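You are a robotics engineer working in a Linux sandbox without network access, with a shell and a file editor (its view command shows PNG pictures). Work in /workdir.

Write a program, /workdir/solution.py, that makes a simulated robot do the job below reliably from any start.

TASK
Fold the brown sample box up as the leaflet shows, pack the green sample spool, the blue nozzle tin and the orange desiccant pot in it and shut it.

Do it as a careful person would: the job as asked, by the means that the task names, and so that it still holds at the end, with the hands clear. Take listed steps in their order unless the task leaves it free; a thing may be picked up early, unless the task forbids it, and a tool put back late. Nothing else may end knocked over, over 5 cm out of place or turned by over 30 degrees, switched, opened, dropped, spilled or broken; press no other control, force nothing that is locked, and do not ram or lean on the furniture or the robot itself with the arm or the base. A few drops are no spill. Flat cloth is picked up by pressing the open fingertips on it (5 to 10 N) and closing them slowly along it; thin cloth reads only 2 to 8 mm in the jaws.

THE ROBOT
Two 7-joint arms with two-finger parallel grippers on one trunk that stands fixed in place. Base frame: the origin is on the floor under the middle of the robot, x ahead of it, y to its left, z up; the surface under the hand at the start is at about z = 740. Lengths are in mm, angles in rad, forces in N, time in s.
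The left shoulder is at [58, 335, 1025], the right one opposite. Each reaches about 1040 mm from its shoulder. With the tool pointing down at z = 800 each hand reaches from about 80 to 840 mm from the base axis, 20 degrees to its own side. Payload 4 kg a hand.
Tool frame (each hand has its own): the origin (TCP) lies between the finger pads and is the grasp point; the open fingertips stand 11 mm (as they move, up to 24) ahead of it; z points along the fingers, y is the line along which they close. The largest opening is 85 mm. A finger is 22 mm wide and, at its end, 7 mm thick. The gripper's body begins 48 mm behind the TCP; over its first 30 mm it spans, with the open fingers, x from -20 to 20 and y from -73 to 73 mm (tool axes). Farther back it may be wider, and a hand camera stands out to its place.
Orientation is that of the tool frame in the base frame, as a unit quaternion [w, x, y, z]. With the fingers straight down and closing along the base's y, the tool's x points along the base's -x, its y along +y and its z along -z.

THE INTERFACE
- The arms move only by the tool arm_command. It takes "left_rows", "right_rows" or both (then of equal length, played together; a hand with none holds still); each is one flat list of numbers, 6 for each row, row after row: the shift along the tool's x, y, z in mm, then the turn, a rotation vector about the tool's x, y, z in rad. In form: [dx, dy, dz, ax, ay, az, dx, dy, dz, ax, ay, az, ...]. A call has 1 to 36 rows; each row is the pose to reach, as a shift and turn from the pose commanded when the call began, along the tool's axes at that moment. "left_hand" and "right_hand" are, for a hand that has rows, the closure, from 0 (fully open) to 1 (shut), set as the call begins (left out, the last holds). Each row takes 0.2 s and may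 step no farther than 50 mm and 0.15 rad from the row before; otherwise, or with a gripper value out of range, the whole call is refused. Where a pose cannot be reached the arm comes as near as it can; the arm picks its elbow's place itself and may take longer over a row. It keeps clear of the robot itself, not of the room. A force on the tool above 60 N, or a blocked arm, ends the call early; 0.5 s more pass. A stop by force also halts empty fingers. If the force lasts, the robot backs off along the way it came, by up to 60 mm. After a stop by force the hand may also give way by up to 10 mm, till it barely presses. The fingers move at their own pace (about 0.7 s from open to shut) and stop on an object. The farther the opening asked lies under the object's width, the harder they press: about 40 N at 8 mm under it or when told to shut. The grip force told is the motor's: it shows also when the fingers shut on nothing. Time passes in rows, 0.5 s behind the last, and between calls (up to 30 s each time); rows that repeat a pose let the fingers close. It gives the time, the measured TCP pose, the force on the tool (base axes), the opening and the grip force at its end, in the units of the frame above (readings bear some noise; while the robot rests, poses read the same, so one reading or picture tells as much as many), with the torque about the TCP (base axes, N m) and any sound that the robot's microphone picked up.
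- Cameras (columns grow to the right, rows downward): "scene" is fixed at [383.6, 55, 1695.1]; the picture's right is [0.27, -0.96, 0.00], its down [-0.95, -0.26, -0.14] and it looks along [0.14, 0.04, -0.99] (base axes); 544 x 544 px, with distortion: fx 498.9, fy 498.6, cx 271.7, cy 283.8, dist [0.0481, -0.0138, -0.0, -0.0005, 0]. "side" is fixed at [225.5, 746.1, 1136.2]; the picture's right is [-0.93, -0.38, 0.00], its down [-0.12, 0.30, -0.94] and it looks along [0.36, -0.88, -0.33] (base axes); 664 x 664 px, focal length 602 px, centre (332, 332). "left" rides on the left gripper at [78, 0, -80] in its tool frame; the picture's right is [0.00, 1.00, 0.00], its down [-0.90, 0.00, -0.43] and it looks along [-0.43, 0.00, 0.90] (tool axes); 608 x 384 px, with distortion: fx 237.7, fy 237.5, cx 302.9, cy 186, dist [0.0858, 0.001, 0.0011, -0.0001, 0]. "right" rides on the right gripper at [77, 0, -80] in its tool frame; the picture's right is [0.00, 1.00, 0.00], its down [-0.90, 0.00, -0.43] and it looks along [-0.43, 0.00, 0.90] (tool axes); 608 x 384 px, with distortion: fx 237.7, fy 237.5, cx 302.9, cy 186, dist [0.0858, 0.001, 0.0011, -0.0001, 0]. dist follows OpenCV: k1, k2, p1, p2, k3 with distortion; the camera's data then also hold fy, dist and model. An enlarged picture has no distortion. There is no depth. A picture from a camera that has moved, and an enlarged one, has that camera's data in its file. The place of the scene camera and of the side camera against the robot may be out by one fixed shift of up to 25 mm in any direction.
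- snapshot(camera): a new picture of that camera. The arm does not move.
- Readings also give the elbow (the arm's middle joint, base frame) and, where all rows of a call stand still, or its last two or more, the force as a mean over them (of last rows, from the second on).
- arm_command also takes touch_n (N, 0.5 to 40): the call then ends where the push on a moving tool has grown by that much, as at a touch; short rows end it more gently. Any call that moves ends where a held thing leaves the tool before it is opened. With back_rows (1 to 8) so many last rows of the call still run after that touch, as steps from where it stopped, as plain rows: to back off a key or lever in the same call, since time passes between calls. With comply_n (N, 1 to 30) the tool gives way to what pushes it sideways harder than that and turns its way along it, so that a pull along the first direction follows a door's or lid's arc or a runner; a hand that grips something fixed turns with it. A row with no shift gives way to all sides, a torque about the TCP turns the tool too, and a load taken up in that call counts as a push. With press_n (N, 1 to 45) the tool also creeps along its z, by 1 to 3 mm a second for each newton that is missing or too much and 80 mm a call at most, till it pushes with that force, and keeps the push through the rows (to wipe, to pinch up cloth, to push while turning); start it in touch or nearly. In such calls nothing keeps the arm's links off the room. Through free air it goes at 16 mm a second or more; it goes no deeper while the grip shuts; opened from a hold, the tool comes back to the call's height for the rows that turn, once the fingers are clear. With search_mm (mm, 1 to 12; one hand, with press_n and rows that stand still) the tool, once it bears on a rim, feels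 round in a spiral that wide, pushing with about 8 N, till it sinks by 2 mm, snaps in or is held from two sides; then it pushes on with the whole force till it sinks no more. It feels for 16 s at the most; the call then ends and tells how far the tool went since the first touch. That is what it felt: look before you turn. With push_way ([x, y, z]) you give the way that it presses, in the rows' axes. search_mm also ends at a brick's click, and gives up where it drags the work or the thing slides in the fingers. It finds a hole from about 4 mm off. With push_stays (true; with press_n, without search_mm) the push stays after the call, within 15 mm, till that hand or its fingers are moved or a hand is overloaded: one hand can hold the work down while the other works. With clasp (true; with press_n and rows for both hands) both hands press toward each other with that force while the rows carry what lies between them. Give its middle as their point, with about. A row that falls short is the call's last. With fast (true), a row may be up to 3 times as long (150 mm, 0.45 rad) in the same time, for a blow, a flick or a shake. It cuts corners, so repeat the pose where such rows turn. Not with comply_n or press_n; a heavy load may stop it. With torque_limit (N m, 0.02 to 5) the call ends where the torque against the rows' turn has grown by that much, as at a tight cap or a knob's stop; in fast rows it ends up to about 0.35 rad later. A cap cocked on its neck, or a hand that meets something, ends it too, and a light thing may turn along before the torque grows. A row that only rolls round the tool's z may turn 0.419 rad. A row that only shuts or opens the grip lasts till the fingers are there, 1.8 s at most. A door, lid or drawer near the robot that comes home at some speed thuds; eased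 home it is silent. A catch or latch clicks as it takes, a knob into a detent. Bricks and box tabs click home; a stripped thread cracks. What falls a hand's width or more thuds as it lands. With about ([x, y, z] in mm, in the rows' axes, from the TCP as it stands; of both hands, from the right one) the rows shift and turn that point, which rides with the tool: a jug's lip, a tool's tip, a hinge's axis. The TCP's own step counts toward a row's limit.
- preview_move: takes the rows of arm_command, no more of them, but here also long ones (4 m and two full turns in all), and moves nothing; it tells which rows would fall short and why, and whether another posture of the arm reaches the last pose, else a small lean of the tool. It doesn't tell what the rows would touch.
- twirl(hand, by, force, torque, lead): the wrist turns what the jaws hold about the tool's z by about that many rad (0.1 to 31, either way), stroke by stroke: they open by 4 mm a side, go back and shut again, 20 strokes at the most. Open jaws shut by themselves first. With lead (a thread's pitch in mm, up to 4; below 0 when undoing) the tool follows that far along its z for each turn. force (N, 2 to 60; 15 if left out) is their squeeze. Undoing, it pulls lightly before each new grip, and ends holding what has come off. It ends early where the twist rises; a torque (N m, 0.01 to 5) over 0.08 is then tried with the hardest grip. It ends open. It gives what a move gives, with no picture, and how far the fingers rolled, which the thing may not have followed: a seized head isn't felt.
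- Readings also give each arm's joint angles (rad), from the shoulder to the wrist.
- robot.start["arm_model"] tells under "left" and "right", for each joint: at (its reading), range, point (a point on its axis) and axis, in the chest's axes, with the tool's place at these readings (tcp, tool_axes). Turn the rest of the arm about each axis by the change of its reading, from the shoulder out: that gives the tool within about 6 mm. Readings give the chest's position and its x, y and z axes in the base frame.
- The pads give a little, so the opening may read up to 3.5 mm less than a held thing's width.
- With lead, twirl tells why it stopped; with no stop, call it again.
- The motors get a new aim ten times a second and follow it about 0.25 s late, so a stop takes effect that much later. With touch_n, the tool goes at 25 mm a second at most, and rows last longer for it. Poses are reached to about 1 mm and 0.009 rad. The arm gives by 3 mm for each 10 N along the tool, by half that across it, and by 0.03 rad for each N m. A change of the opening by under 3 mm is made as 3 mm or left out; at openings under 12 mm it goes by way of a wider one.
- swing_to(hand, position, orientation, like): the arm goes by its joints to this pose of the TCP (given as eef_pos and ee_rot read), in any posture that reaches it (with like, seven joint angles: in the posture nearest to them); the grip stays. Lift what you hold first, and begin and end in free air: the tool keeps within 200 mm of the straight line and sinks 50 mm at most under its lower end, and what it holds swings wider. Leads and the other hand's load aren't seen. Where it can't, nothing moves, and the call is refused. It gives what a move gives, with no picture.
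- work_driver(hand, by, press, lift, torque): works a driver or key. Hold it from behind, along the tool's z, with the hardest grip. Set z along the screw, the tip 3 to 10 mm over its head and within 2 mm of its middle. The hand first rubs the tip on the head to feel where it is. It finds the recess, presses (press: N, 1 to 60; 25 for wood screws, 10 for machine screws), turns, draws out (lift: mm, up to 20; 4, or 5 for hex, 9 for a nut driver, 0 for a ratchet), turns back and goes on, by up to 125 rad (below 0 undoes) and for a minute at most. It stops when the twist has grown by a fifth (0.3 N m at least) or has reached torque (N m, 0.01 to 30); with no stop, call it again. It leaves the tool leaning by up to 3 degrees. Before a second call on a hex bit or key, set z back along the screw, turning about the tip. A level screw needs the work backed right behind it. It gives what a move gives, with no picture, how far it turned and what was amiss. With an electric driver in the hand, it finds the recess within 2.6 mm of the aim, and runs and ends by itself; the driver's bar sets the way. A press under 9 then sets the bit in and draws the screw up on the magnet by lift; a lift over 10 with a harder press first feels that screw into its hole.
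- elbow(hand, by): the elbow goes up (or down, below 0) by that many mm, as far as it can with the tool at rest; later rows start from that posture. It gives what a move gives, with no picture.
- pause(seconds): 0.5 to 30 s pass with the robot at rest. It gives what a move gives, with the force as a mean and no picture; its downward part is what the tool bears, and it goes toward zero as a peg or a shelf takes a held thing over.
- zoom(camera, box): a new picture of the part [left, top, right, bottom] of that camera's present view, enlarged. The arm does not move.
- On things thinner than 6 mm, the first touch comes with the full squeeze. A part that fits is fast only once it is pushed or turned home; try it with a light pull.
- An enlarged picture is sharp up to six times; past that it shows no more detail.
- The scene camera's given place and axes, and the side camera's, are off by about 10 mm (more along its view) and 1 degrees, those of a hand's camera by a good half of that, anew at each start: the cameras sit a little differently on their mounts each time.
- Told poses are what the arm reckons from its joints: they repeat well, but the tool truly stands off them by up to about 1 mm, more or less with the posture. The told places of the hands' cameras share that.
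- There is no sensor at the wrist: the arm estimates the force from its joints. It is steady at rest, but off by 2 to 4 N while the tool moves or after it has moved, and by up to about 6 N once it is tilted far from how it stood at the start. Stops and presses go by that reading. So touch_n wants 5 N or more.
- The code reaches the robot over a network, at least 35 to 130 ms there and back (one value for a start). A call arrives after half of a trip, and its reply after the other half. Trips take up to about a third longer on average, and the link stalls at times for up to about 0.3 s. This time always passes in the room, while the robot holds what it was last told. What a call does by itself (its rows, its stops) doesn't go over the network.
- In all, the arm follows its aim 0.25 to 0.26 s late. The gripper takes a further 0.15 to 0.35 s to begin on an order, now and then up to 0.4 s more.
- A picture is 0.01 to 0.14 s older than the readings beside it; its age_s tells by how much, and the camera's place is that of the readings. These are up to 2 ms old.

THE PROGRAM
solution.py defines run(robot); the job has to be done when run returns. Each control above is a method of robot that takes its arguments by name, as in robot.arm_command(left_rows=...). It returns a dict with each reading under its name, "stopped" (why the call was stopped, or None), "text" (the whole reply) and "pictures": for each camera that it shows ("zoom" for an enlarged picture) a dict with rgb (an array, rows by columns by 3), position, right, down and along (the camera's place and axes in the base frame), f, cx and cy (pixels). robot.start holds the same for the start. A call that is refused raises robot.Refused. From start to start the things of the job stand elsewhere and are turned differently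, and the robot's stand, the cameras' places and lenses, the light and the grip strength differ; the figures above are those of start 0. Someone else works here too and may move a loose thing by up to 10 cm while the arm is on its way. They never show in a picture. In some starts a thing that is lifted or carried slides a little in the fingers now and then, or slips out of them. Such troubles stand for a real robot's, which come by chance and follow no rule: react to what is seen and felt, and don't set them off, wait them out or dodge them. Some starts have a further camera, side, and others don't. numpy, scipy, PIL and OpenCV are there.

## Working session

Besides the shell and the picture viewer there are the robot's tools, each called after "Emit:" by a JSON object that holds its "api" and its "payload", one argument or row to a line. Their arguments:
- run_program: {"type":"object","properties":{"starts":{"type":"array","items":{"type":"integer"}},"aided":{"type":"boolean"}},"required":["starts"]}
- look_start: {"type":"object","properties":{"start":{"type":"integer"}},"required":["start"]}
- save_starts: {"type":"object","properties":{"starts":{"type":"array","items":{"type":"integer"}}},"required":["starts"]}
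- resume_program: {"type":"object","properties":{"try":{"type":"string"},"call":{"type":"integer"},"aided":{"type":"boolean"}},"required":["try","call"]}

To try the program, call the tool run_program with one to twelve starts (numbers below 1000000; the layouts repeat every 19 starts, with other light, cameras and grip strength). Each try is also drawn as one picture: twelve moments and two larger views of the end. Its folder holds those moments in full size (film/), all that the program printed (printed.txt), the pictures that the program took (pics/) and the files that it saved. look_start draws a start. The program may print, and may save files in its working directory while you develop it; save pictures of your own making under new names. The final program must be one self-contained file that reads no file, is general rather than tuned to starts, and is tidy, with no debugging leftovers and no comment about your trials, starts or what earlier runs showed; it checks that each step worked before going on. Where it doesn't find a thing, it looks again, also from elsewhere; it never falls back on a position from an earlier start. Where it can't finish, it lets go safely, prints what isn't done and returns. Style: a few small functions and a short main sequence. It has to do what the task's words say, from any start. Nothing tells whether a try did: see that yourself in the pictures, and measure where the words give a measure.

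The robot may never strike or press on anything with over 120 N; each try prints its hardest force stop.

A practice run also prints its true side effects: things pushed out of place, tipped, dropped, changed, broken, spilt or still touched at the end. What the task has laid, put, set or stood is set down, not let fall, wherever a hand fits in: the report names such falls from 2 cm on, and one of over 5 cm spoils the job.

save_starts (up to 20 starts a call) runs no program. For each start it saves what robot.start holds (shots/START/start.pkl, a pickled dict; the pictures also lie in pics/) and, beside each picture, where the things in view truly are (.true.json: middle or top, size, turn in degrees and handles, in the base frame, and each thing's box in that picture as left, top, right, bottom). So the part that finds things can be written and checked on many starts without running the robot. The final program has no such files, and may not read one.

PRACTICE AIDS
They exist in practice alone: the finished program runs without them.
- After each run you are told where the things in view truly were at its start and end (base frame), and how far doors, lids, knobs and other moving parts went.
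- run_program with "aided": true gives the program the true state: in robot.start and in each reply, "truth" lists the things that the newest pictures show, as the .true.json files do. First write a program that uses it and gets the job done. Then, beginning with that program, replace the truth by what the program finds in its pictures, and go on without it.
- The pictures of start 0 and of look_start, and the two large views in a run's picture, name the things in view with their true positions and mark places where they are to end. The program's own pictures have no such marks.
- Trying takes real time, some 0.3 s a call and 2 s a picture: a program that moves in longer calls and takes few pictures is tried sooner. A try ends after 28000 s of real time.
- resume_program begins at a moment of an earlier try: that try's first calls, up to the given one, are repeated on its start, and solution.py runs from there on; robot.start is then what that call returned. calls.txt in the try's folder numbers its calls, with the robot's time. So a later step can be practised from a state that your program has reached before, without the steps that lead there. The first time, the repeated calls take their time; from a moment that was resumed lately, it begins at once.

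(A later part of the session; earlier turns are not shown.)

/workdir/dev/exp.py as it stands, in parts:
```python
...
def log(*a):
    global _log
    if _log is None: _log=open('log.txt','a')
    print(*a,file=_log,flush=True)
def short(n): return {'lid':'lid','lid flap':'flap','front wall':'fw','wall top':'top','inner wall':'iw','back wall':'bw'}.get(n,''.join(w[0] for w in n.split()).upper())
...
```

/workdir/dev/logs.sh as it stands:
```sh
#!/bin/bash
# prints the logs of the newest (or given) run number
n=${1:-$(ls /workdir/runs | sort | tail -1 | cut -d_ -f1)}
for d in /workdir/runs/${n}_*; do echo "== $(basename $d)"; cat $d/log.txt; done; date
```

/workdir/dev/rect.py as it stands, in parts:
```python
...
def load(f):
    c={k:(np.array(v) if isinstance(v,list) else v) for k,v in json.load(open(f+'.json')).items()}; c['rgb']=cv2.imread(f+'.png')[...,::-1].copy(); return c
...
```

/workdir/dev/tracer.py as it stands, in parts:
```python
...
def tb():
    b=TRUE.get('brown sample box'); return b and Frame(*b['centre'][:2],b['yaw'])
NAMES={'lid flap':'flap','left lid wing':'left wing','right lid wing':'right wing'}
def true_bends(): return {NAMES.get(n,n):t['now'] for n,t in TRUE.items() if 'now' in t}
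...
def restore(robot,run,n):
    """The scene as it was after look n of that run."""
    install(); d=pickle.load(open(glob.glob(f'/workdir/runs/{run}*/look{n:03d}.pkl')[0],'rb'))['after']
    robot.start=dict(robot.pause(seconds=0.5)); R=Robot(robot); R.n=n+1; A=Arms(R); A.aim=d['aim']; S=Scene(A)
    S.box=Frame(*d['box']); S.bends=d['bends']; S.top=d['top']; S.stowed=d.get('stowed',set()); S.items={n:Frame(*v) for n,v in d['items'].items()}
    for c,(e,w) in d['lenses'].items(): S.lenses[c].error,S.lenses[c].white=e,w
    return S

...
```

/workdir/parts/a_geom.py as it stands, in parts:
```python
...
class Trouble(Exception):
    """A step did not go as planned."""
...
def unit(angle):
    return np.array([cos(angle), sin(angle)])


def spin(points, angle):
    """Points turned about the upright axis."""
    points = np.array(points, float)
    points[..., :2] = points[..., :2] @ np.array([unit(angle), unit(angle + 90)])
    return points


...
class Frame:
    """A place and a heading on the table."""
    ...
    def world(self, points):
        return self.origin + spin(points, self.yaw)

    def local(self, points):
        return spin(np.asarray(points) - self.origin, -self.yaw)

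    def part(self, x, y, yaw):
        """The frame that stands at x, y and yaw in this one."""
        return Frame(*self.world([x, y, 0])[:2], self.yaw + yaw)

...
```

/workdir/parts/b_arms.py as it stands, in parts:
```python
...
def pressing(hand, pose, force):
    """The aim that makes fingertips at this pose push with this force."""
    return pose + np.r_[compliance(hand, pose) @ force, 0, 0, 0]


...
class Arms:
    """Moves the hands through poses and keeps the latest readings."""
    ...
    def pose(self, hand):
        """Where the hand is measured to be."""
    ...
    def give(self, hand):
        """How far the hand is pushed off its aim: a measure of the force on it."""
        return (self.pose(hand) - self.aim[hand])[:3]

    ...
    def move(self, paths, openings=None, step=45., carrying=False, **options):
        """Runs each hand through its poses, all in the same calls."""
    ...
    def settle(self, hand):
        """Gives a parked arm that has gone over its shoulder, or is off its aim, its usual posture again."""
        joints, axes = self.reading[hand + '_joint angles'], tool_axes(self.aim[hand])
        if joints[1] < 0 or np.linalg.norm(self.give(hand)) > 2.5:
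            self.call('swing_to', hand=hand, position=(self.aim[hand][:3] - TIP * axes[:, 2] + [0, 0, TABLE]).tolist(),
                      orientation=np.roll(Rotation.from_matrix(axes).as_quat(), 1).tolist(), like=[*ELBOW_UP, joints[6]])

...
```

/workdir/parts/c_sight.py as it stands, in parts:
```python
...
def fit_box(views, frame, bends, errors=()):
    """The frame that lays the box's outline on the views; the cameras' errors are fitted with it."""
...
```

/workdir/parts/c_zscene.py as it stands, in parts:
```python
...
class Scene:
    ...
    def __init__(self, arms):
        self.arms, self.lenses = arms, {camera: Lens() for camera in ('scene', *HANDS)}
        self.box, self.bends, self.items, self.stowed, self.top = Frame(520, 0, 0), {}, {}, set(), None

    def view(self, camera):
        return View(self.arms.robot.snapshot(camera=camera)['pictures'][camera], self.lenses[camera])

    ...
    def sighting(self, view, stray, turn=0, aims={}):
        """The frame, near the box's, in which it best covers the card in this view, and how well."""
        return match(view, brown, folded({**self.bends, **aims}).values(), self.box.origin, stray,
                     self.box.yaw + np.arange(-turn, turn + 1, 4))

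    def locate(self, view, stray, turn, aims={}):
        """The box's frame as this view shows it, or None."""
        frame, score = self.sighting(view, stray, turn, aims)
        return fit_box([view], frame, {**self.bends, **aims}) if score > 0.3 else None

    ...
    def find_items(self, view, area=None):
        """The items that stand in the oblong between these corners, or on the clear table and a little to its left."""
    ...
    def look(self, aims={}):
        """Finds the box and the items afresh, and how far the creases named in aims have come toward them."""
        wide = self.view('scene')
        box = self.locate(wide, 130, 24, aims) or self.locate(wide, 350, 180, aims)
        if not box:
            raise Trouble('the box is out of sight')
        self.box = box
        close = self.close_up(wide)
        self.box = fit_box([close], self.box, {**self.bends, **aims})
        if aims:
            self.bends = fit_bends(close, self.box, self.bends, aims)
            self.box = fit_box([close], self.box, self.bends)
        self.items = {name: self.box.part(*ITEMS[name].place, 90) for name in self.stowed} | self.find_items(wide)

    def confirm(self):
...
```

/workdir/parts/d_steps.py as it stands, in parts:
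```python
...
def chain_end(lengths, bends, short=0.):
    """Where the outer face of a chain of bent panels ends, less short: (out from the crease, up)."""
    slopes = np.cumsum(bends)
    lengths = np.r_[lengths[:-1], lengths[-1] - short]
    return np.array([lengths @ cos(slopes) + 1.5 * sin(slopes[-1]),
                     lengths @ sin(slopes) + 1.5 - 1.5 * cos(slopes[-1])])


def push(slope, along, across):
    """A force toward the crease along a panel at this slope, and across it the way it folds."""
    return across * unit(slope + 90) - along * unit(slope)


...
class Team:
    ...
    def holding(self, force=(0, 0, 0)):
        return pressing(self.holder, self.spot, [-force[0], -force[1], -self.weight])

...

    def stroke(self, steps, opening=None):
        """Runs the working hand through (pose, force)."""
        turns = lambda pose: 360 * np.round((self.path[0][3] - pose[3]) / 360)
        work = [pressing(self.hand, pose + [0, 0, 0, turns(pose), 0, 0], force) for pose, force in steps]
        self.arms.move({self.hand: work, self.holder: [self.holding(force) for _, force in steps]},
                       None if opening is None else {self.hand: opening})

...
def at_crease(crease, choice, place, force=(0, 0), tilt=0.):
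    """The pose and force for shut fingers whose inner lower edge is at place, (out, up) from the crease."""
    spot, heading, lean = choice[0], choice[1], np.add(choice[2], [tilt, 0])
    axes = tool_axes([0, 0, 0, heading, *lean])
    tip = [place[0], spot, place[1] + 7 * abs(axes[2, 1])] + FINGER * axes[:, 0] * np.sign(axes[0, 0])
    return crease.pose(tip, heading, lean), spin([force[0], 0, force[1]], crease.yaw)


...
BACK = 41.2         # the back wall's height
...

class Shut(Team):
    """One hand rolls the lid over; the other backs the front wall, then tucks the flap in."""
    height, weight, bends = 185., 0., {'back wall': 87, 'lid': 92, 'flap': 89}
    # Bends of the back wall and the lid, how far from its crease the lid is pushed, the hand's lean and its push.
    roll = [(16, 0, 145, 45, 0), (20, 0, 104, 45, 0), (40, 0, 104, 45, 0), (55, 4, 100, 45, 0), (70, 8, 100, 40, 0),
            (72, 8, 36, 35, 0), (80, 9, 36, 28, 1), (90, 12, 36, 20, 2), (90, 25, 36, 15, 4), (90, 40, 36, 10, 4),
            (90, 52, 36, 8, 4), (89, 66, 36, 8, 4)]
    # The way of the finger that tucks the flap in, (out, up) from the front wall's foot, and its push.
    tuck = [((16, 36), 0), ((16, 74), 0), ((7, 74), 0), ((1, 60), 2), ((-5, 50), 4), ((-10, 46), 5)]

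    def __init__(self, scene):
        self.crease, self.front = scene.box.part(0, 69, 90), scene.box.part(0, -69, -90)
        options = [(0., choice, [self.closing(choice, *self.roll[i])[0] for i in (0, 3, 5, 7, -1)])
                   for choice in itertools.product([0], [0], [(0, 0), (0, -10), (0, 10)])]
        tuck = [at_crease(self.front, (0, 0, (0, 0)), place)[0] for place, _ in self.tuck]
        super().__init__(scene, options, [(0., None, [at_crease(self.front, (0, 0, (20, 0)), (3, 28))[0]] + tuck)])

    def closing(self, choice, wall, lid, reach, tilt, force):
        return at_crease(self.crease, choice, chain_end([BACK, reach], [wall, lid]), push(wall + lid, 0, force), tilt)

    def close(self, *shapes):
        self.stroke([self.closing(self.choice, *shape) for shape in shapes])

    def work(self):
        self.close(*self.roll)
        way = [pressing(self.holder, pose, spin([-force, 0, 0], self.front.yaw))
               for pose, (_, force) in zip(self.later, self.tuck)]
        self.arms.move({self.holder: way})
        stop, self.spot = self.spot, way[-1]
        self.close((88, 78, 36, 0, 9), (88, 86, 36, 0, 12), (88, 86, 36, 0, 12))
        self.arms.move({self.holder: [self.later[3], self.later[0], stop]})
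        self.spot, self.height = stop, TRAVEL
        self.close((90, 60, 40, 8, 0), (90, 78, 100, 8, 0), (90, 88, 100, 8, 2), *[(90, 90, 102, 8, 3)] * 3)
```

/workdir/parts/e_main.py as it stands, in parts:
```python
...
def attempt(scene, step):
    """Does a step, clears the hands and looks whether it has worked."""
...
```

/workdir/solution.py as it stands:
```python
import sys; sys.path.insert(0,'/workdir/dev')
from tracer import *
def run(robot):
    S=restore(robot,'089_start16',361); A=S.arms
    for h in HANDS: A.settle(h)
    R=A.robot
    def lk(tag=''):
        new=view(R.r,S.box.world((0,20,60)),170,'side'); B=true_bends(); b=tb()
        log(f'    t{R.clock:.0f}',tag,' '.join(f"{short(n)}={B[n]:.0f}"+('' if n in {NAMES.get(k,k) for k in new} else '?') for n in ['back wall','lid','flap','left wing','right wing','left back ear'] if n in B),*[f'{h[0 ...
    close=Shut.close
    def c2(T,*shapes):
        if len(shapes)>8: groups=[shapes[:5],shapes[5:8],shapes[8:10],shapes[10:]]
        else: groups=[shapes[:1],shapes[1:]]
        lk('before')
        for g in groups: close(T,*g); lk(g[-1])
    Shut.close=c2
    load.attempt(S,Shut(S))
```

```bash
cd /workdir && dev/logs.sh | cut -c1-200; python3 -c "
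import cv2,glob,numpy as np
d=sorted(glob.glob('runs/*'))[-1]
fs=sorted(glob.glob(d+'/pics/*zoom.png'))[:10]
ims=[cv2.resize(cv2.imread(f),(360,360)) for f in fs]
cv2.imwrite('/tmp/a.png',np.vstack([np.hstack(ims[:5]),np.hstack(ims[5:10])]))"
```

```text
== 095_start16
   ! #363 swing left [-0.1  0.1  0.1  2.1 -0.   0.9 -1. ] t649
   ! #363 right j2 now -0.30 [-2.4 -0.3 -1.8  2.1 -0.3  1.  -1.3] [349.8, -399.8, 947.8] [146.0, -230.9, 1425.1]
   ! #364 swing right [-0.   0.1  0.2  2.1 -0.   0.9 -1.7] t656
   ! #364 right j2 now 0.10 [-0.   0.1  0.2  2.1 -0.   0.9 -1.7] [350.7, -399.5, 949.2] [103.9, -338.1, 1443.1]
Shut  left 35 (0, 0, (0, 10)) room 20
    t665 before bw=44 lid=33 F=60 LW=101 LBE=88 l [-0.3 -0.4 -0.3] r [-0.1  1.4 13.7] [ 0.2 -0.7]
    t668 (70, 8, 100, 40, 0) bw=50 lid=35 F=60 LW=101 RW=90 LBE=88 l [-0.4  0.3 -1.2] r [ 0.2  1.6 13.8] [ 0.2 -0.7]
    t671 (90, 12, 36, 20, 2) bw=74 lid=43 F=60 LW=101 RW=90 LBE=88 l [-0.7  0.5 -0.8] r [ 0.4  1.1 13.8] [ 0.2 -0.7]
    t672 (90, 40, 36, 10, 4) bw=84 lid=52 F=60 LW=101 RW=90 LBE=89 l [-0.8  0.2  0.2] r [ 0.5  0.3 13.7] [ 0.2 -0.7]
    t673 (89, 66, 36, 8, 4) bw=89 lid=66 F=60 LW=101 RW=90 LBE=90 l [-0.3 -0.9  0.7] r [ 0.5  1.3 13.8] [ 0.2 -0.7]
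    t676 before bw=85 lid=75 F=96 LW=101 RW=90 LBE=89 l [-0.4  0.3 -0.5] r [0.6 0.2 0.5] [0.3 2.3]
    t677 (88, 78, 36, 0, 9) bw=86 lid=82 F=96 LW=101 RW=90 LBE=89 l [ 0.5 -0.3  3.1] r [-0.1 -0.9 -0.9] [0.3 3.3]
    t678 (88, 86, 36, 0, 12) bw=86 lid=88 F=89 LW=100 RW=90 LBE=89 l [ 1.1 -1.6  5. ] r [-0.1 -1.  -0.5] [0.3 3.3]
    t680 before bw=87 lid=92 F=87 LW=100 RW=90 LBE=89 l [ 0.8 -2.   2.6] r [-0.1 -0.2  0.3] [0.3 3.3]
    t681 (90, 60, 40, 8, 0) bw=87 lid=92 F=87 LW=100 RW=90 LBE=89 l [-0.2 -0.2 -1.1] r [0.1 0.1 0.4] [0.3 3.3]
    t682 (90, 90, 102, 8, 3) bw=87 lid=95 F=85 LW=100 RW=90 LBE=89? l [0.1 0.  0.4] r [ 0.1 -0.   0.4] [0.3 3.3]
  look t690 #385 box [463.5 -30.6   0.9] err [-2.5  0.5 -0.1] F=84~89 LFE=90 LW=100 lid=95~92 top=80 fw=89 iw=99 RFE=90 RS=89 LS=90 LBE=89 RBE=89 bw=87~87 RW=90
   END {'flap': (84, 21), 'LLW': (100, 25), 'top': (80, 43), 'iw': (99, 24), 'RLW': (90, 25)}
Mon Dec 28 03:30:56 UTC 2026
```

View /tmp/a.png

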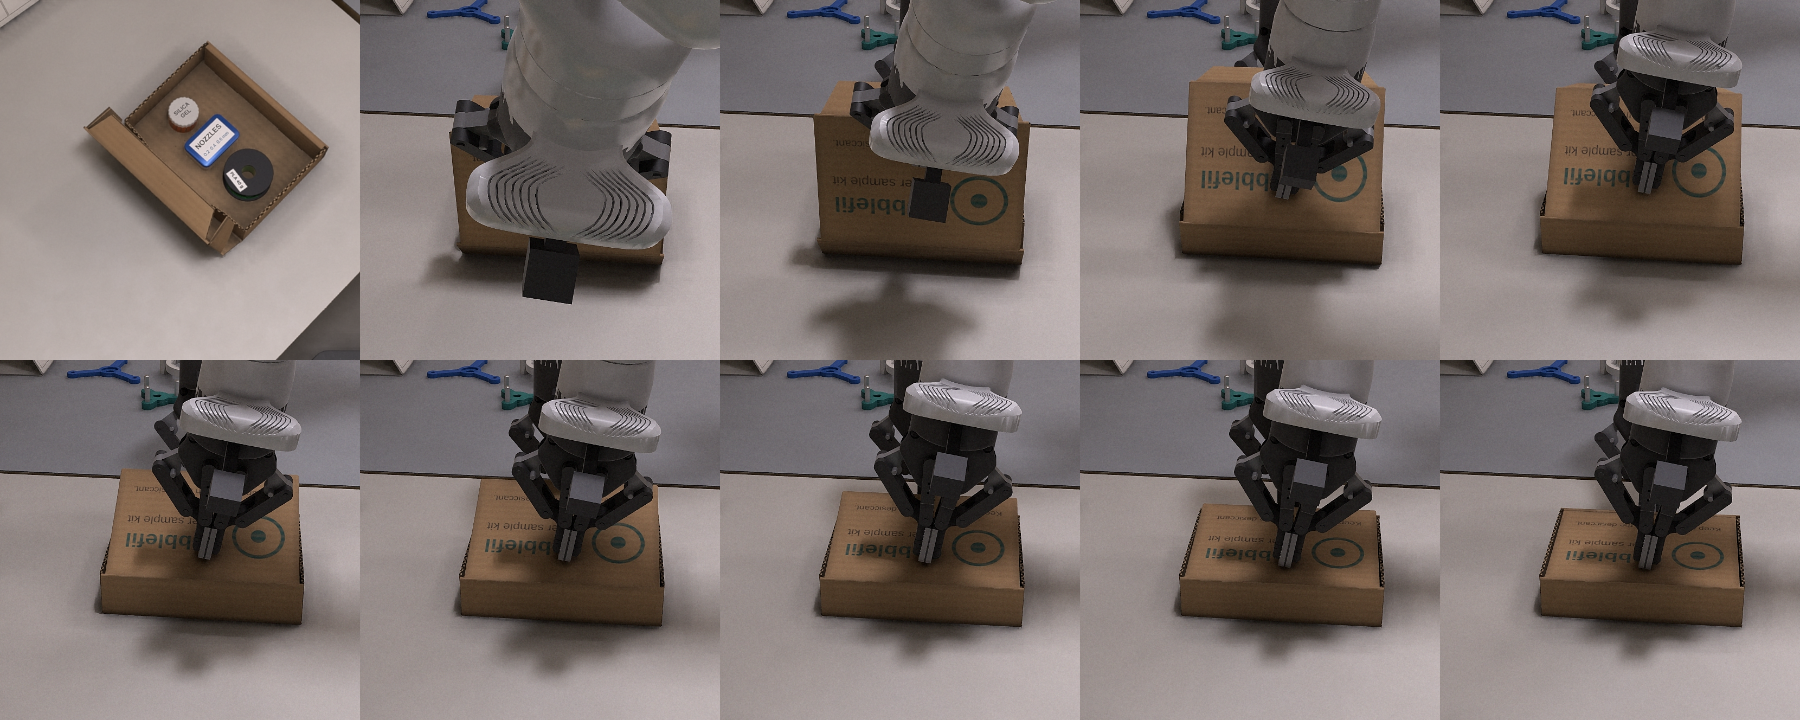

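```bash
cd /workdir && sed -i 's/    for h in HANDS: A.settle(h)/    Arms.settle=lambda *a:0/' solution.py && sed -i "s/(0,20,60)),170,'side'/(0,-20,60)),130,'scene'/" solution.py && sed -i "s/'scene'); B=/'side'); B=/" solution.py
```

```text
(no output)
```

Emit:
{"api": "resume_program", "payload": {
  "try": "089_start16",
  "call": 361,
  "aided": true
}}

```text
start 16: the program ran to its end; ended at 683 s after 34 calls; force stops 0; side effects: none; picture: runs/096_start16/film.png
truly, at the start (base frame, mm): brown sample box middle [452.0, -24.0, 741.0], turned 71.0 degrees; green sample spool middle [558.0, 200.0, 752.0], turned -115.0 degrees; brown sample box inside top [450.0, -23.0, 743.0], turned 71.0 degrees; blue nozzle tin middle [317.0, -205.0, 750.0], turned -99.0 degrees; orange desiccant pot middle [594.0, -218.0, 754.0], turned -19.0 degrees; brown sample box right side middle [489.0, 82.0, 741.0], turned to 0.0 degrees (shut 90.0, open 0.0); brown sample box right front ear middle [575.0, 52.0, 741.0], turned to -0.0 degrees (shut 90.0, open 0.0); brown sample box right back ear middle [405.0, 112.0, 741.0], turned to 0.0 degrees (shut 90.0, open 0.0); brown sample box front wall middle [537.0, -53.0, 741.0], turned to -0.0 degrees (shut 90.0, open 0.0); brown sample box left front ear middle [501.0, -160.0, 741.0], turned to -0.0 degrees (shut 90.0, open 0.0); brown sample box wall top middle [559.0, -61.0, 741.0], turned to -0.0 degrees (shut 90.0, open 0.0); brown sample box back wall middle [367.0, 6.0, 741.0], turned to -0.0 degrees (shut 90.0, open 0.0); brown sample box inner wall middle [581.0, -69.0, 741.0], turned to -0.0 degrees (shut 90.0, open 0.0); brown sample box right lid wing middle [319.0, 132.0, 741.0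], turned to 0.0 degrees (shut 90.0, open 0.0); brown sample box left side middle [415.0, -129.0, 741.0], turned to 0.0 degrees (shut 90.0, open 0.0); brown sample box lid middle [288.0, 34.0, 741.0], turned to -0.0 degrees (shut 90.0, open 0.0)
truly, at the end (base frame, mm): brown sample box middle [468.0, -31.0, 741.0], turned 2.0 degrees; green sample spool middle [422.0, -26.0, 755.0], turned 171.0 degrees; brown sample box inside top [468.0, -29.0, 743.0], turned 2.0 degrees; blue nozzle tin middle [478.0, -25.0, 753.0], turned -89.0 degrees; orange desiccant pot middle [524.0, -24.0, 757.0], turned -93.0 degrees; yellow cloth middle [512.0, 529.0, 758.0], its own corners [[441.0, 600.0, 743.0], [511.0, 522.0, 743.0], [637.0, 484.0, 743.0], [444.0, 516.0, 743.0]], 25% lying open; planet carrier middle [569.0, -546.0, 758.0], turned -81.0 degrees; brown sample box left front ear middle [404.0, -99.0, 762.0], turned to 89.5 degrees (shut 90.0, open 0.0); brown sample box wall top middle [470.0, -97.0, 783.0], turned to 80.0 degrees (shut 90.0, open 0.0); ring gear middle [529.0, -672.0, 754.0], turned -108.0 degrees; brown sample box front wall middle [470.0, -100.0, 762.0], turned to 89.4 degrees (shut 90.0, open 0.0); brown sample box inner wall middle [470.0, -93.0, 764.0], turned to 98.9 degrees (shut 90.0, open 0.0); brown sample box lid middle [466.0, 52.0, 836.0], turned to 49.7 degrees (shut 90.0, open 0.0); brown sample box left lid wing middle [382.0, 34.0, 836.0], turned to 100.6 degrees (shut 90.0, open 0.0); brown sample box lid flap middle [466.0, 38.0, 915.0], turned to -5.9 degrees (shut 90.0, open 0.0); brown sample box left side middle [377.0, -34.0, 762.0], turned to 90.2 degrees (shut 90.0, open 0.0)
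truly, parts that move: brown sample box right side turns from 90 (shut) to 0 (open) degrees: 0 at the start, 0 to 89 on the way, 89 at the end; brown sample box right front ear turns from 90 (shut) to 0 (open) degrees: -0 at the start, -0 to 89.5 on the way, 89.5 at the end; brown sample box right back ear turns from 90 (shut) to 0 (open) degrees: 0 at the start, 0 to 90.1 on the way, 85.8 at the end; brown sample box front wall turns from 90 (shut) to 0 (open) degrees: -0 at the start, -0 to 90.6 on the way, 89.4 at the end; brown sample box left front ear turns from 90 (shut) to 0 (open) degrees: -0 at the start, -0 to 89.5 on the way, 89.5 at the end; brown sample box wall top turns from 90 (shut) to 0 (open) degrees: -0 at the start, -0 to 80.2 on the way, 80 at the end; brown sample box back wall turns from 90 (shut) to 0 (open) degrees: -0 at the start, -0 to 90.7 on the way, 51.2 at the end; brown sample box inner wall turns from 90 (shut) to 0 (open) degrees: -0 at the start, -0 to 98.9 on the way, 98.9 at the end
```

```bash
cd /workdir && dev/logs.sh | cut -c1-200
```

```text
== 096_start16
Shut  left 35 (0, 0, (0, 10)) room 20
   ! #364 right j2 now -0.51 [-2.4 -0.5 -2.3  1.8 -0.8  1.2 -1.2] [467.5, -126.4, 947.3] [200.1, -175.0, 1390.0]
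    t657 before bw=44 lid=33 F=60 LW=101 RW=90? LBE=88 l [ 0.2 -1.2 -2.9] r [ 2.5  2.4 13.9] [1.2 0.3]
    t660 (70, 8, 100, 40, 0) bw=51 lid=35 F=60 LW=101 RW=90 LBE=88 l [-0.8 -1.6 -2.3] r [ 2.6  2.4 13.9] [1.2 0.3]
    t662 (90, 12, 36, 20, 2) bw=76 lid=43 F=60 LW=101 RW=90 LBE=89 l [-0.5 -0.6 -2.3] r [ 2.8  1.3 13.8] [1.2 0.3]
    t663 (90, 40, 36, 10, 4) bw=87 lid=52 F=60 LW=101 RW=90 LBE=89 l [-1.1 -0.1 -2.4] r [ 2.6  1.4 13.8] [1.2 0.3]
    t664 (89, 66, 36, 8, 4) bw=90 lid=69 F=60 LW=101 RW=90 LBE=90 l [-0.8 -1.3 -1.8] r [ 2.6  2.4 13.7] [1.2 0.3]
    t667 before bw=89 lid=76 F=85 LW=101 RW=90 LBE=89 l [-0.8 -0.3 -2.8] r [ 1.3 -1.   2. ] [2.3 9.3]
    t669 (88, 78, 36, 0, 9) bw=91 lid=74 F=88 LW=101 RW=90 LBE=90 l [ 0.3 -0.9  6. ] r [ 1.8 -2.   0.9] [2.3 9.3]
    t670 (88, 86, 36, 0, 12) bw=91 lid=74 F=88 LW=101 RW=90 LBE=90 l [ 0.9 -1.2 12.6] r [ 1.8 -1.4  1. ] [2.3 9.3]
    t672 before bw=91 lid=85 F=41 LW=101 RW=90 LBE=90 l [ 0.9 -2.7  4.6] r [ 0.9 -1.9 -0.8] [2.3 9.3]
    t673 (90, 60, 40, 8, 0) bw=88 lid=72 F=48 LW=101 RW=90 LBE=89 l [-1.3 -1.1 -3.2] r [ 0.9  0.8 -0.1] [ 2.4 10.3]
    t675 (90, 90, 102, 8, 3) bw=88 lid=92 F=-40 LW=101 RW=90 LBE=89? l [0.6 0.6 2.8] r [ 0.5 -0.4 -0.4] [ 2.2 -1.7]
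  look t682 #383 box [467.3 -11.7   1.1] err [-0.  19.3 -0.9] F=-6~89 LFE=90 LW=101 lid=50~92 top=80 fw=89 iw=99 RW=90 RS=89 LS=90 LBE=89 RBE=89 bw=88~87 RFE=90  tin off [  2.5 -20.3] pool off [ 4.5 -
   END {'flap': (-6, 175), 'LLW': (101, 96), 'top': (80, 43), 'iw': (99, 24), 'RLW': (90, 27)}
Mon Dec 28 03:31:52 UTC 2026
```

```bash
cd /workdir && python3 - <<'P'
def sub(f,a,b):
    s=open(f).read(); assert s.count(a)==1,(f,a,s.count(a)); open(f,'w').write(s.replace(a,b))
f='parts/d_steps.py'
sub(f,'''    def stroke(self, steps, opening=None):
        """Runs the working hand through (pose, force)."""
''','''    def stroke(self, steps, opening=None, holds=None):
        """Runs the working hand through (pose, force); the other stays, or goes through holds."""
''')
sub(f,"self.holder: [self.holding(force) for _, force in steps]},","self.holder: holds or [self.holding(force) for _, force in steps]},")
s=open(f).read(); s=s[:s.index('class Shut(Team):')]+'''class Shut(Team):
    """One hand rolls the lid over; the other backs the front wall, then tucks the flap in."""
    height, weight, bends = 185., 0., {'back wall': 87, 'lid': 92, 'flap': 89}
    # Bends of the back wall and the lid, how far from its crease the lid is pushed, the hand's lean and its push.
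    roll = [(16, 0, 145, 45, 0), (20, 0, 104, 45, 0), (40, 0, 104, 45, 0), (55, 4, 100, 45, 0), (70, 8, 100, 40, 0),
            (72, 8, 36, 35, 0), (80, 9, 36, 28, 1), (90, 12, 36, 20, 2), (90, 25, 36, 15, 4), (90, 40, 36, 10, 4),
            (90, 52, 36, 8, 4), (89, 66, 36, 8, 4)]
    follow = [(89, 68, 36, 8, 6), (89, 70, 36, 8, 8), (88, 73, 36, 6, 9), (88, 78, 36, 2, 9), *[(88, 86, 36, 0, 12)] * 3]
    # The way of the other finger, (out, up) from the front wall's foot, and its lean; it ends in step with follow.
    tuck = [((12, 28), 20), ((3, 28), 20), ((16, 36), 0), ((16, 74), 0), ((7, 74), 0), ((1, 60), 0), ((-5, 50), 0),
            *[((-10, 46), 0)] * 5]

    def __init__(self, scene):
        self.crease, self.front = scene.box.part(0, 69, 90), scene.box.part(0, -69, -90)
        options = [(0., (0, 0, (0, aside)), [self.closing((0, 0, (0, aside)), *shape)[0] for shape in self.roll[::2] + self.follow[-1:]])
                   for aside in (0, -10, 10)]
        super().__init__(scene, options, [(0., None, [at_crease(self.front, (0, 0, (lean, aside)), place)[0] for place, lean in self.tuck])
                                          for aside in (0, -10, 10)])

    def closing(self, choice, wall, lid, reach, tilt, force):
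        return at_crease(self.crease, choice, chain_end([BACK, reach], [wall, lid]), push(wall + lid, 0, force), tilt)

    def close(self, shapes, holds=None):
        self.stroke([self.closing(self.choice, *shape) for shape in shapes], holds=holds)

    def tuck_in(self, deeper):
        """Bends the flap in while the lid comes down, and tells whether it has passed the front wall."""
        inward = -np.r_[unit(self.front.yaw), 0]
        self.close(self.roll[-1:], self.later[1:4])
        self.close(self.follow, [pressing(self.holder, pose + [*deeper * inward, 0, 0, 0], 5 * inward) for pose in self.later[4:]])
        passed = self.arms.pose(self.hand)[2] < self.closing(self.choice, *self.follow[-1])[0][2] + 1
        self.arms.move({self.holder: [self.later[4], self.later[1]]}) if passed else self.close(self.roll[-1:], [self.later[1]])
        return passed

    def work(self):
        self.spot = self.later[0]
        self.close(self.roll)
        self.scene.bends.update({'back wall': 46, 'lid': 38})       # where the lid would spring back to
        if not any(map(self.tuck_in, (0, 6, 12))):
            raise Trouble('the flap does not go in')
        self.close([(90, 60, 40, 8, 0), (90, 78, 100, 8, 0), (90, 86, 100, 8, 2), *[(90, 88, 102, 8, 3)] * 3])
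        self.height = TRAVEL

    def done(self):
        return super().done() and not self.scene.in_sight
'''
open(f,'w').write(s)
f='parts/c_zscene.py'
sub(f,'''        box = self.locate(wide, 130, 24, aims) or self.locate(wide, 350, 180, aims)
''','''        guess = max(({}, aims), key=lambda shape: self.sighting(wide, 130, 24, shape)[1]) if aims else {}
        box = self.locate(wide, 130, 24, guess) or self.locate(wide, 350, 180, guess)
''')
sub(f,"self.box = fit_box([close], self.box, {**self.bends, **aims})","self.box = fit_box([close], self.box, {**self.bends, **guess})")
sub(f,'''        self.items = {name: self.box.part(*ITEMS[name].place, 90) for name in self.stowed} | self.find_items(wide)
''','''        self.in_sight = self.find_items(wide)
        self.items = {name: self.box.part(*ITEMS[name].place, 90) for name in self.stowed} | self.in_sight
''')
sub(f,'''        self.box, self.bends, self.items, self.stowed, self.top = Frame(520, 0, 0), {}, {}, set(), None
''','''        self.box, self.bends, self.top = Frame(520, 0, 0), {}, None
        self.items, self.in_sight, self.stowed = {}, {}, set()
''')
P
cat > dev/shutspy.py <<'P'
from tracer import *
def spy_shut(S,cam='side'):
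    A=S.arms; R=A.robot
    def lk(tag=''):
        new=view(R.r,S.box.world((0,-20,60)),130,cam); B=true_bends(); b=tb()
        log(f'    t{R.clock:.0f}',tag,' '.join(f"{short(n)}={B[n]:.0f}"+('' if n in {NAMES.get(k,k) for k in new} else '?') for n in ['back wall','lid','flap'] if n in B),*[f'{h[0]} {spin(A.give(h),-S.box.yaw)} z{A.pose(h)[2]:.1f}' for h in HANDS],S.box.local(b.origin)[:2])
    close=Shut.close
    def c2(T,shapes,holds=None):
        if shapes is T.follow and getattr(S,'split',0):
            close(T,shapes[:3],holds[:3]); lk(shapes[2]); shapes,holds=shapes[3:],holds[3:]
        close(T,shapes,holds); lk(shapes[-1])
    Shut.close=c2
P
cat > solution.py <<'P'
import sys; sys.path.insert(0,'/workdir/dev')
from shutspy import *
def run(robot):
    S=restore(robot,'089_start16',361); A=S.arms; S.split=1
    A.settle('right'); Arms.settle=lambda *a:0
    spy_shut(S); T=Shut(S); log(T.spot,T.closing(T.choice,*T.follow[-1])[0])
    load.attempt(S,T)
P
```

```text
(no output)
```

Emit:
{"api": "resume_program", "payload": {
  "try": "089_start16",
  "call": 361,
  "aided": true
}}

```text
start 16: the program ran to its end; ended at 696 s after 41 calls; force stops 0; side effects: none; picture: runs/097_start16/film.png
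truly, at the start (base frame, mm): brown sample box middle [452.0, -24.0, 741.0], turned 71.0 degrees; green sample spool middle [558.0, 200.0, 752.0], turned -115.0 degrees; brown sample box inside top [450.0, -23.0, 743.0], turned 71.0 degrees; blue nozzle tin middle [317.0, -205.0, 750.0], turned -99.0 degrees; orange desiccant pot middle [594.0, -218.0, 754.0], turned -19.0 degrees; brown sample box right side middle [489.0, 82.0, 741.0], turned to 0.0 degrees (shut 90.0, open 0.0); brown sample box right front ear middle [575.0, 52.0, 741.0], turned to -0.0 degrees (shut 90.0, open 0.0); brown sample box right back ear middle [405.0, 112.0, 741.0], turned to 0.0 degrees (shut 90.0, open 0.0); brown sample box front wall middle [537.0, -53.0, 741.0], turned to -0.0 degrees (shut 90.0, open 0.0); brown sample box left front ear middle [501.0, -160.0, 741.0], turned to -0.0 degrees (shut 90.0, open 0.0); brown sample box wall top middle [559.0, -61.0, 741.0], turned to -0.0 degrees (shut 90.0, open 0.0); brown sample box back wall middle [367.0, 6.0, 741.0], turned to -0.0 degrees (shut 90.0, open 0.0); brown sample box inner wall middle [581.0, -69.0, 741.0], turned to -0.0 degrees (shut 90.0, open 0.0); brown sample box right lid wing middle [319.0, 132.0, 741.0], turned to 0.0 degrees (shut 90.0, open 0.0); brown sample box left side middle [415.0, -129.0, 741.0], turned to 0.0 degrees (shut 90.0, open 0.0); brown sample box lid middle [288.0, 34.0, 741.0], turned to -0.0 degrees (shut 90.0, open 0.0)
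truly, at the end (base frame, mm): brown sample box middle [468.0, -16.0, 741.0], turned 1.0 degrees; green sample spool middle [421.0, -9.0, 755.0], turned 171.0 degrees; blue nozzle tin middle [478.0, -8.0, 753.0], turned -89.0 degrees; orange desiccant pot middle [523.0, -7.0, 757.0], turned -94.0 degrees; yellow cloth middle [512.0, 529.0, 758.0], its own corners [[441.0, 600.0, 743.0], [511.0, 522.0, 743.0], [637.0, 484.0, 743.0], [444.0, 516.0, 743.0]], 25% lying open; planet carrier middle [569.0, -546.0, 758.0], turned -81.0 degrees; ring gear middle [529.0, -672.0, 754.0], turned -108.0 degrees; brown sample box left front ear middle [404.0, -84.0, 762.0], turned to 89.5 degrees (shut 90.0, open 0.0); brown sample box left lid wing middle [382.0, 47.0, 835.0], turned to 100.4 degrees (shut 90.0, open 0.0); brown sample box lid middle [466.0, 65.0, 836.0], turned to 51.5 degrees (shut 90.0, open 0.0); brown sample box wall top middle [470.0, -82.0, 783.0], turned to 82.0 degrees (shut 90.0, open 0.0); brown sample box front wall middle [470.0, -85.0, 762.0], turned to 89.3 degrees (shut 90.0, open 0.0); brown sample box lid flap middle [467.0, 40.0, 910.0], turned to 30.2 degrees (shut 90.0, open 0.0); brown sample box inner wall middle [470.0, -78.0, 763.0], turned to 96.9 degrees (shut 90.0, open 0.0); brown sample box left back ear middle [398.0, 49.0, 762.0], turned to 87.8 degrees (shut 90.0, open 0.0); brown sample box back wall middle [466.0, 66.0, 758.0], turned to 51.2 degrees (shut 90.0, open 0.0)
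truly, parts that move: brown sample box right side turns from 90 (shut) to 0 (open) degrees: 0 at the start, 0 to 88.8 on the way, 88.8 at the end; brown sample box right front ear turns from 90 (shut) to 0 (open) degrees: -0 at the start, -0 to -0 on the way, -0 at the end; brown sample box right back ear turns from 90 (shut) to 0 (open) degrees: 0 at the start, 0 to 89.7 on the way, 85.7 at the end; brown sample box front wall turns from 90 (shut) to 0 (open) degrees: -0 at the start, -0 to 90.8 on the way, 89.3 at the end; brown sample box left front ear turns from 90 (shut) to 0 (open) degrees: -0 at the start, -0 to 89.5 on the way, 89.5 at the end; brown sample box wall top turns from 90 (shut) to 0 (open) degrees: -0 at the start, -0 to 82.3 on the way, 82 at the end; brown sample box back wall turns from 90 (shut) to 0 (open) degrees: -0 at the start, -0 to 90.7 on the way, 51.2 at the end; brown sample box inner wall turns from 90 (shut) to 0 (open) degrees: -0 at the start, -0 to 98.8 on the way, 96.9 at the end
```

```bash
cd /workdir && dev/logs.sh | cut -c1-200; cat runs/097*/printed.txt | tail -5
```

```text
== 097_start16
   ! #363 swing right [-0.   0.1  0.3  2.1 -0.   0.9 -1.7] t655
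[ 467.3 -125.6   25.4  -89.3   -9.7  -20.1] [465.2  11.5  49.1  90.7  10.    0.1]
Shut  left 44 (0, 0, (0, -10)) room 12
    t669 (89, 66, 36, 8, 4) bw=90 lid=69 F=60 l [-0.7 -1.2 -1.6] z55.3 r [-0.2  0.2  0.1] z25.6 [0.2 0.3]
    t671 (89, 66, 36, 8, 4) bw=90 lid=70 F=60 l [-0.7 -1.  -1.9] z55.0 r [-0.3  0.  -0.2] z75.1 [0.2 0.3]
    t672 (88, 73, 36, 6, 9) bw=87 lid=78 F=82 l [0.4 2.6 0.9] z51.7 r [ 0.4 -6.5  5.6] z53.4 [0.2 1.3]
    t674 (88, 86, 36, 0, 12) bw=87 lid=78 F=82 l [ 1.3  2.4 11.2] z52.4 r [ 0.5 -6.3  5.5] z53.3 [0.2 1.3]
    t675 (89, 66, 36, 8, 4) bw=90 lid=70 F=60 l [-1.4 -0.2 -2.3] z54.6 r [-0.6  0.5  0.5] z37.7 [0.2 0.3]
    t676 (89, 66, 36, 8, 4) bw=90 lid=70 F=60 l [-1.4 -0.1 -2.6] z54.3 r [0.6 0.3 0.5] z75.7 [0.2 0.3]
    t677 (88, 73, 36, 6, 9) bw=85 lid=80 F=78 l [0.6 4.  0.9] z51.7 r [ 1.9 -8.9 10. ] z57.8 [1.3 3.3]
    t679 (88, 86, 36, 0, 12) bw=85 lid=80 F=78 l [ 1.   4.  10.9] z52.1 r [ 2.  -8.7  9.9] z57.7 [1.3 3.3]
    t680 (89, 66, 36, 8, 4) bw=89 lid=72 F=60 l [-1.2  0.1 -2.4] z54.5 r [-0.1 -0.9 -0.1] z37.2 [1.3 2.3]
    t682 (89, 66, 36, 8, 4) bw=90 lid=72 F=60 l [-1.1 -0.2 -2.5] z54.4 r [ 0.4 -0.4 -0. ] z75.2 [1.3 2.3]
    t683 (88, 73, 36, 6, 9) bw=86 lid=88 F=42 l [-2.3 -0.4 -2. ] z48.8 r [ 1.2 -1.6  2.6] z50.4 [ 1.5 19.3]
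    t684 (88, 86, 36, 0, 12) bw=87 lid=91 F=13 l [-0.6 -0.8  4.5] z45.7 r [ 0.5 -0.8  0.4] z48.2 [ 1.5 19.3]
    t688 (90, 88, 102, 8, 3) bw=91 lid=87 F=11 l [-0.5  0.9  2.9] z48.3 r [ 0.4 -0.6  0.1] z25.6 [ 2.5 18.3]
  look t696 #388 box [468.3 -14.9   1.3] err [0.3 1.1 0.3] F=30~70 LFE=90 LW=100 lid=52~47 top=82 fw=89 iw=97 RW=90 LS=90 RS=89 LBE=88 RBE=89 bw=51~53
  NOT DONE
   END {'flap': (30, 170), 'LLW': (100, 95), 'top': (82, 43), 'iw': (97, 23), 'RLW': (90, 30)}
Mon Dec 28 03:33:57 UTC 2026
```

```bash
cd /workdir; ls; wc -l parts/*.py; cat dev/build.sh dev/traced.sh; cat solution.py
```

```text
backup
dev
parts
pics
runs
shots
solution.py
start0
  101 parts/a_geom.py
  226 parts/b_arms.py
  270 parts/c_sight.py
  145 parts/c_zscene.py
  381 parts/d_steps.py
  232 parts/e_main.py
 1355 total
#!/bin/bash
# concatenates the parts into the self-contained program
cd /workdir; python3 - <<'P'
import glob
open('solution.py','w').write('\n\n'.join(open(f).read() for f in sorted(glob.glob('parts/*.py'))))
P
python3 -c "import solution" && wc solution.py
#!/bin/bash
printf "import sys; sys.path.insert(0,'/workdir/dev')\nfrom tracer import traced as run\n" > /workdir/solution.py
import sys; sys.path.insert(0,'/workdir/dev')
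from shutspy import *
def run(robot):
    S=restore(robot,'089_start16',361); A=S.arms; S.split=1
    A.settle('right'); Arms.settle=lambda *a:0
    spy_shut(S); T=Shut(S); log(T.spot,T.closing(T.choice,*T.follow[-1])[0])
    load.attempt(S,T)
```

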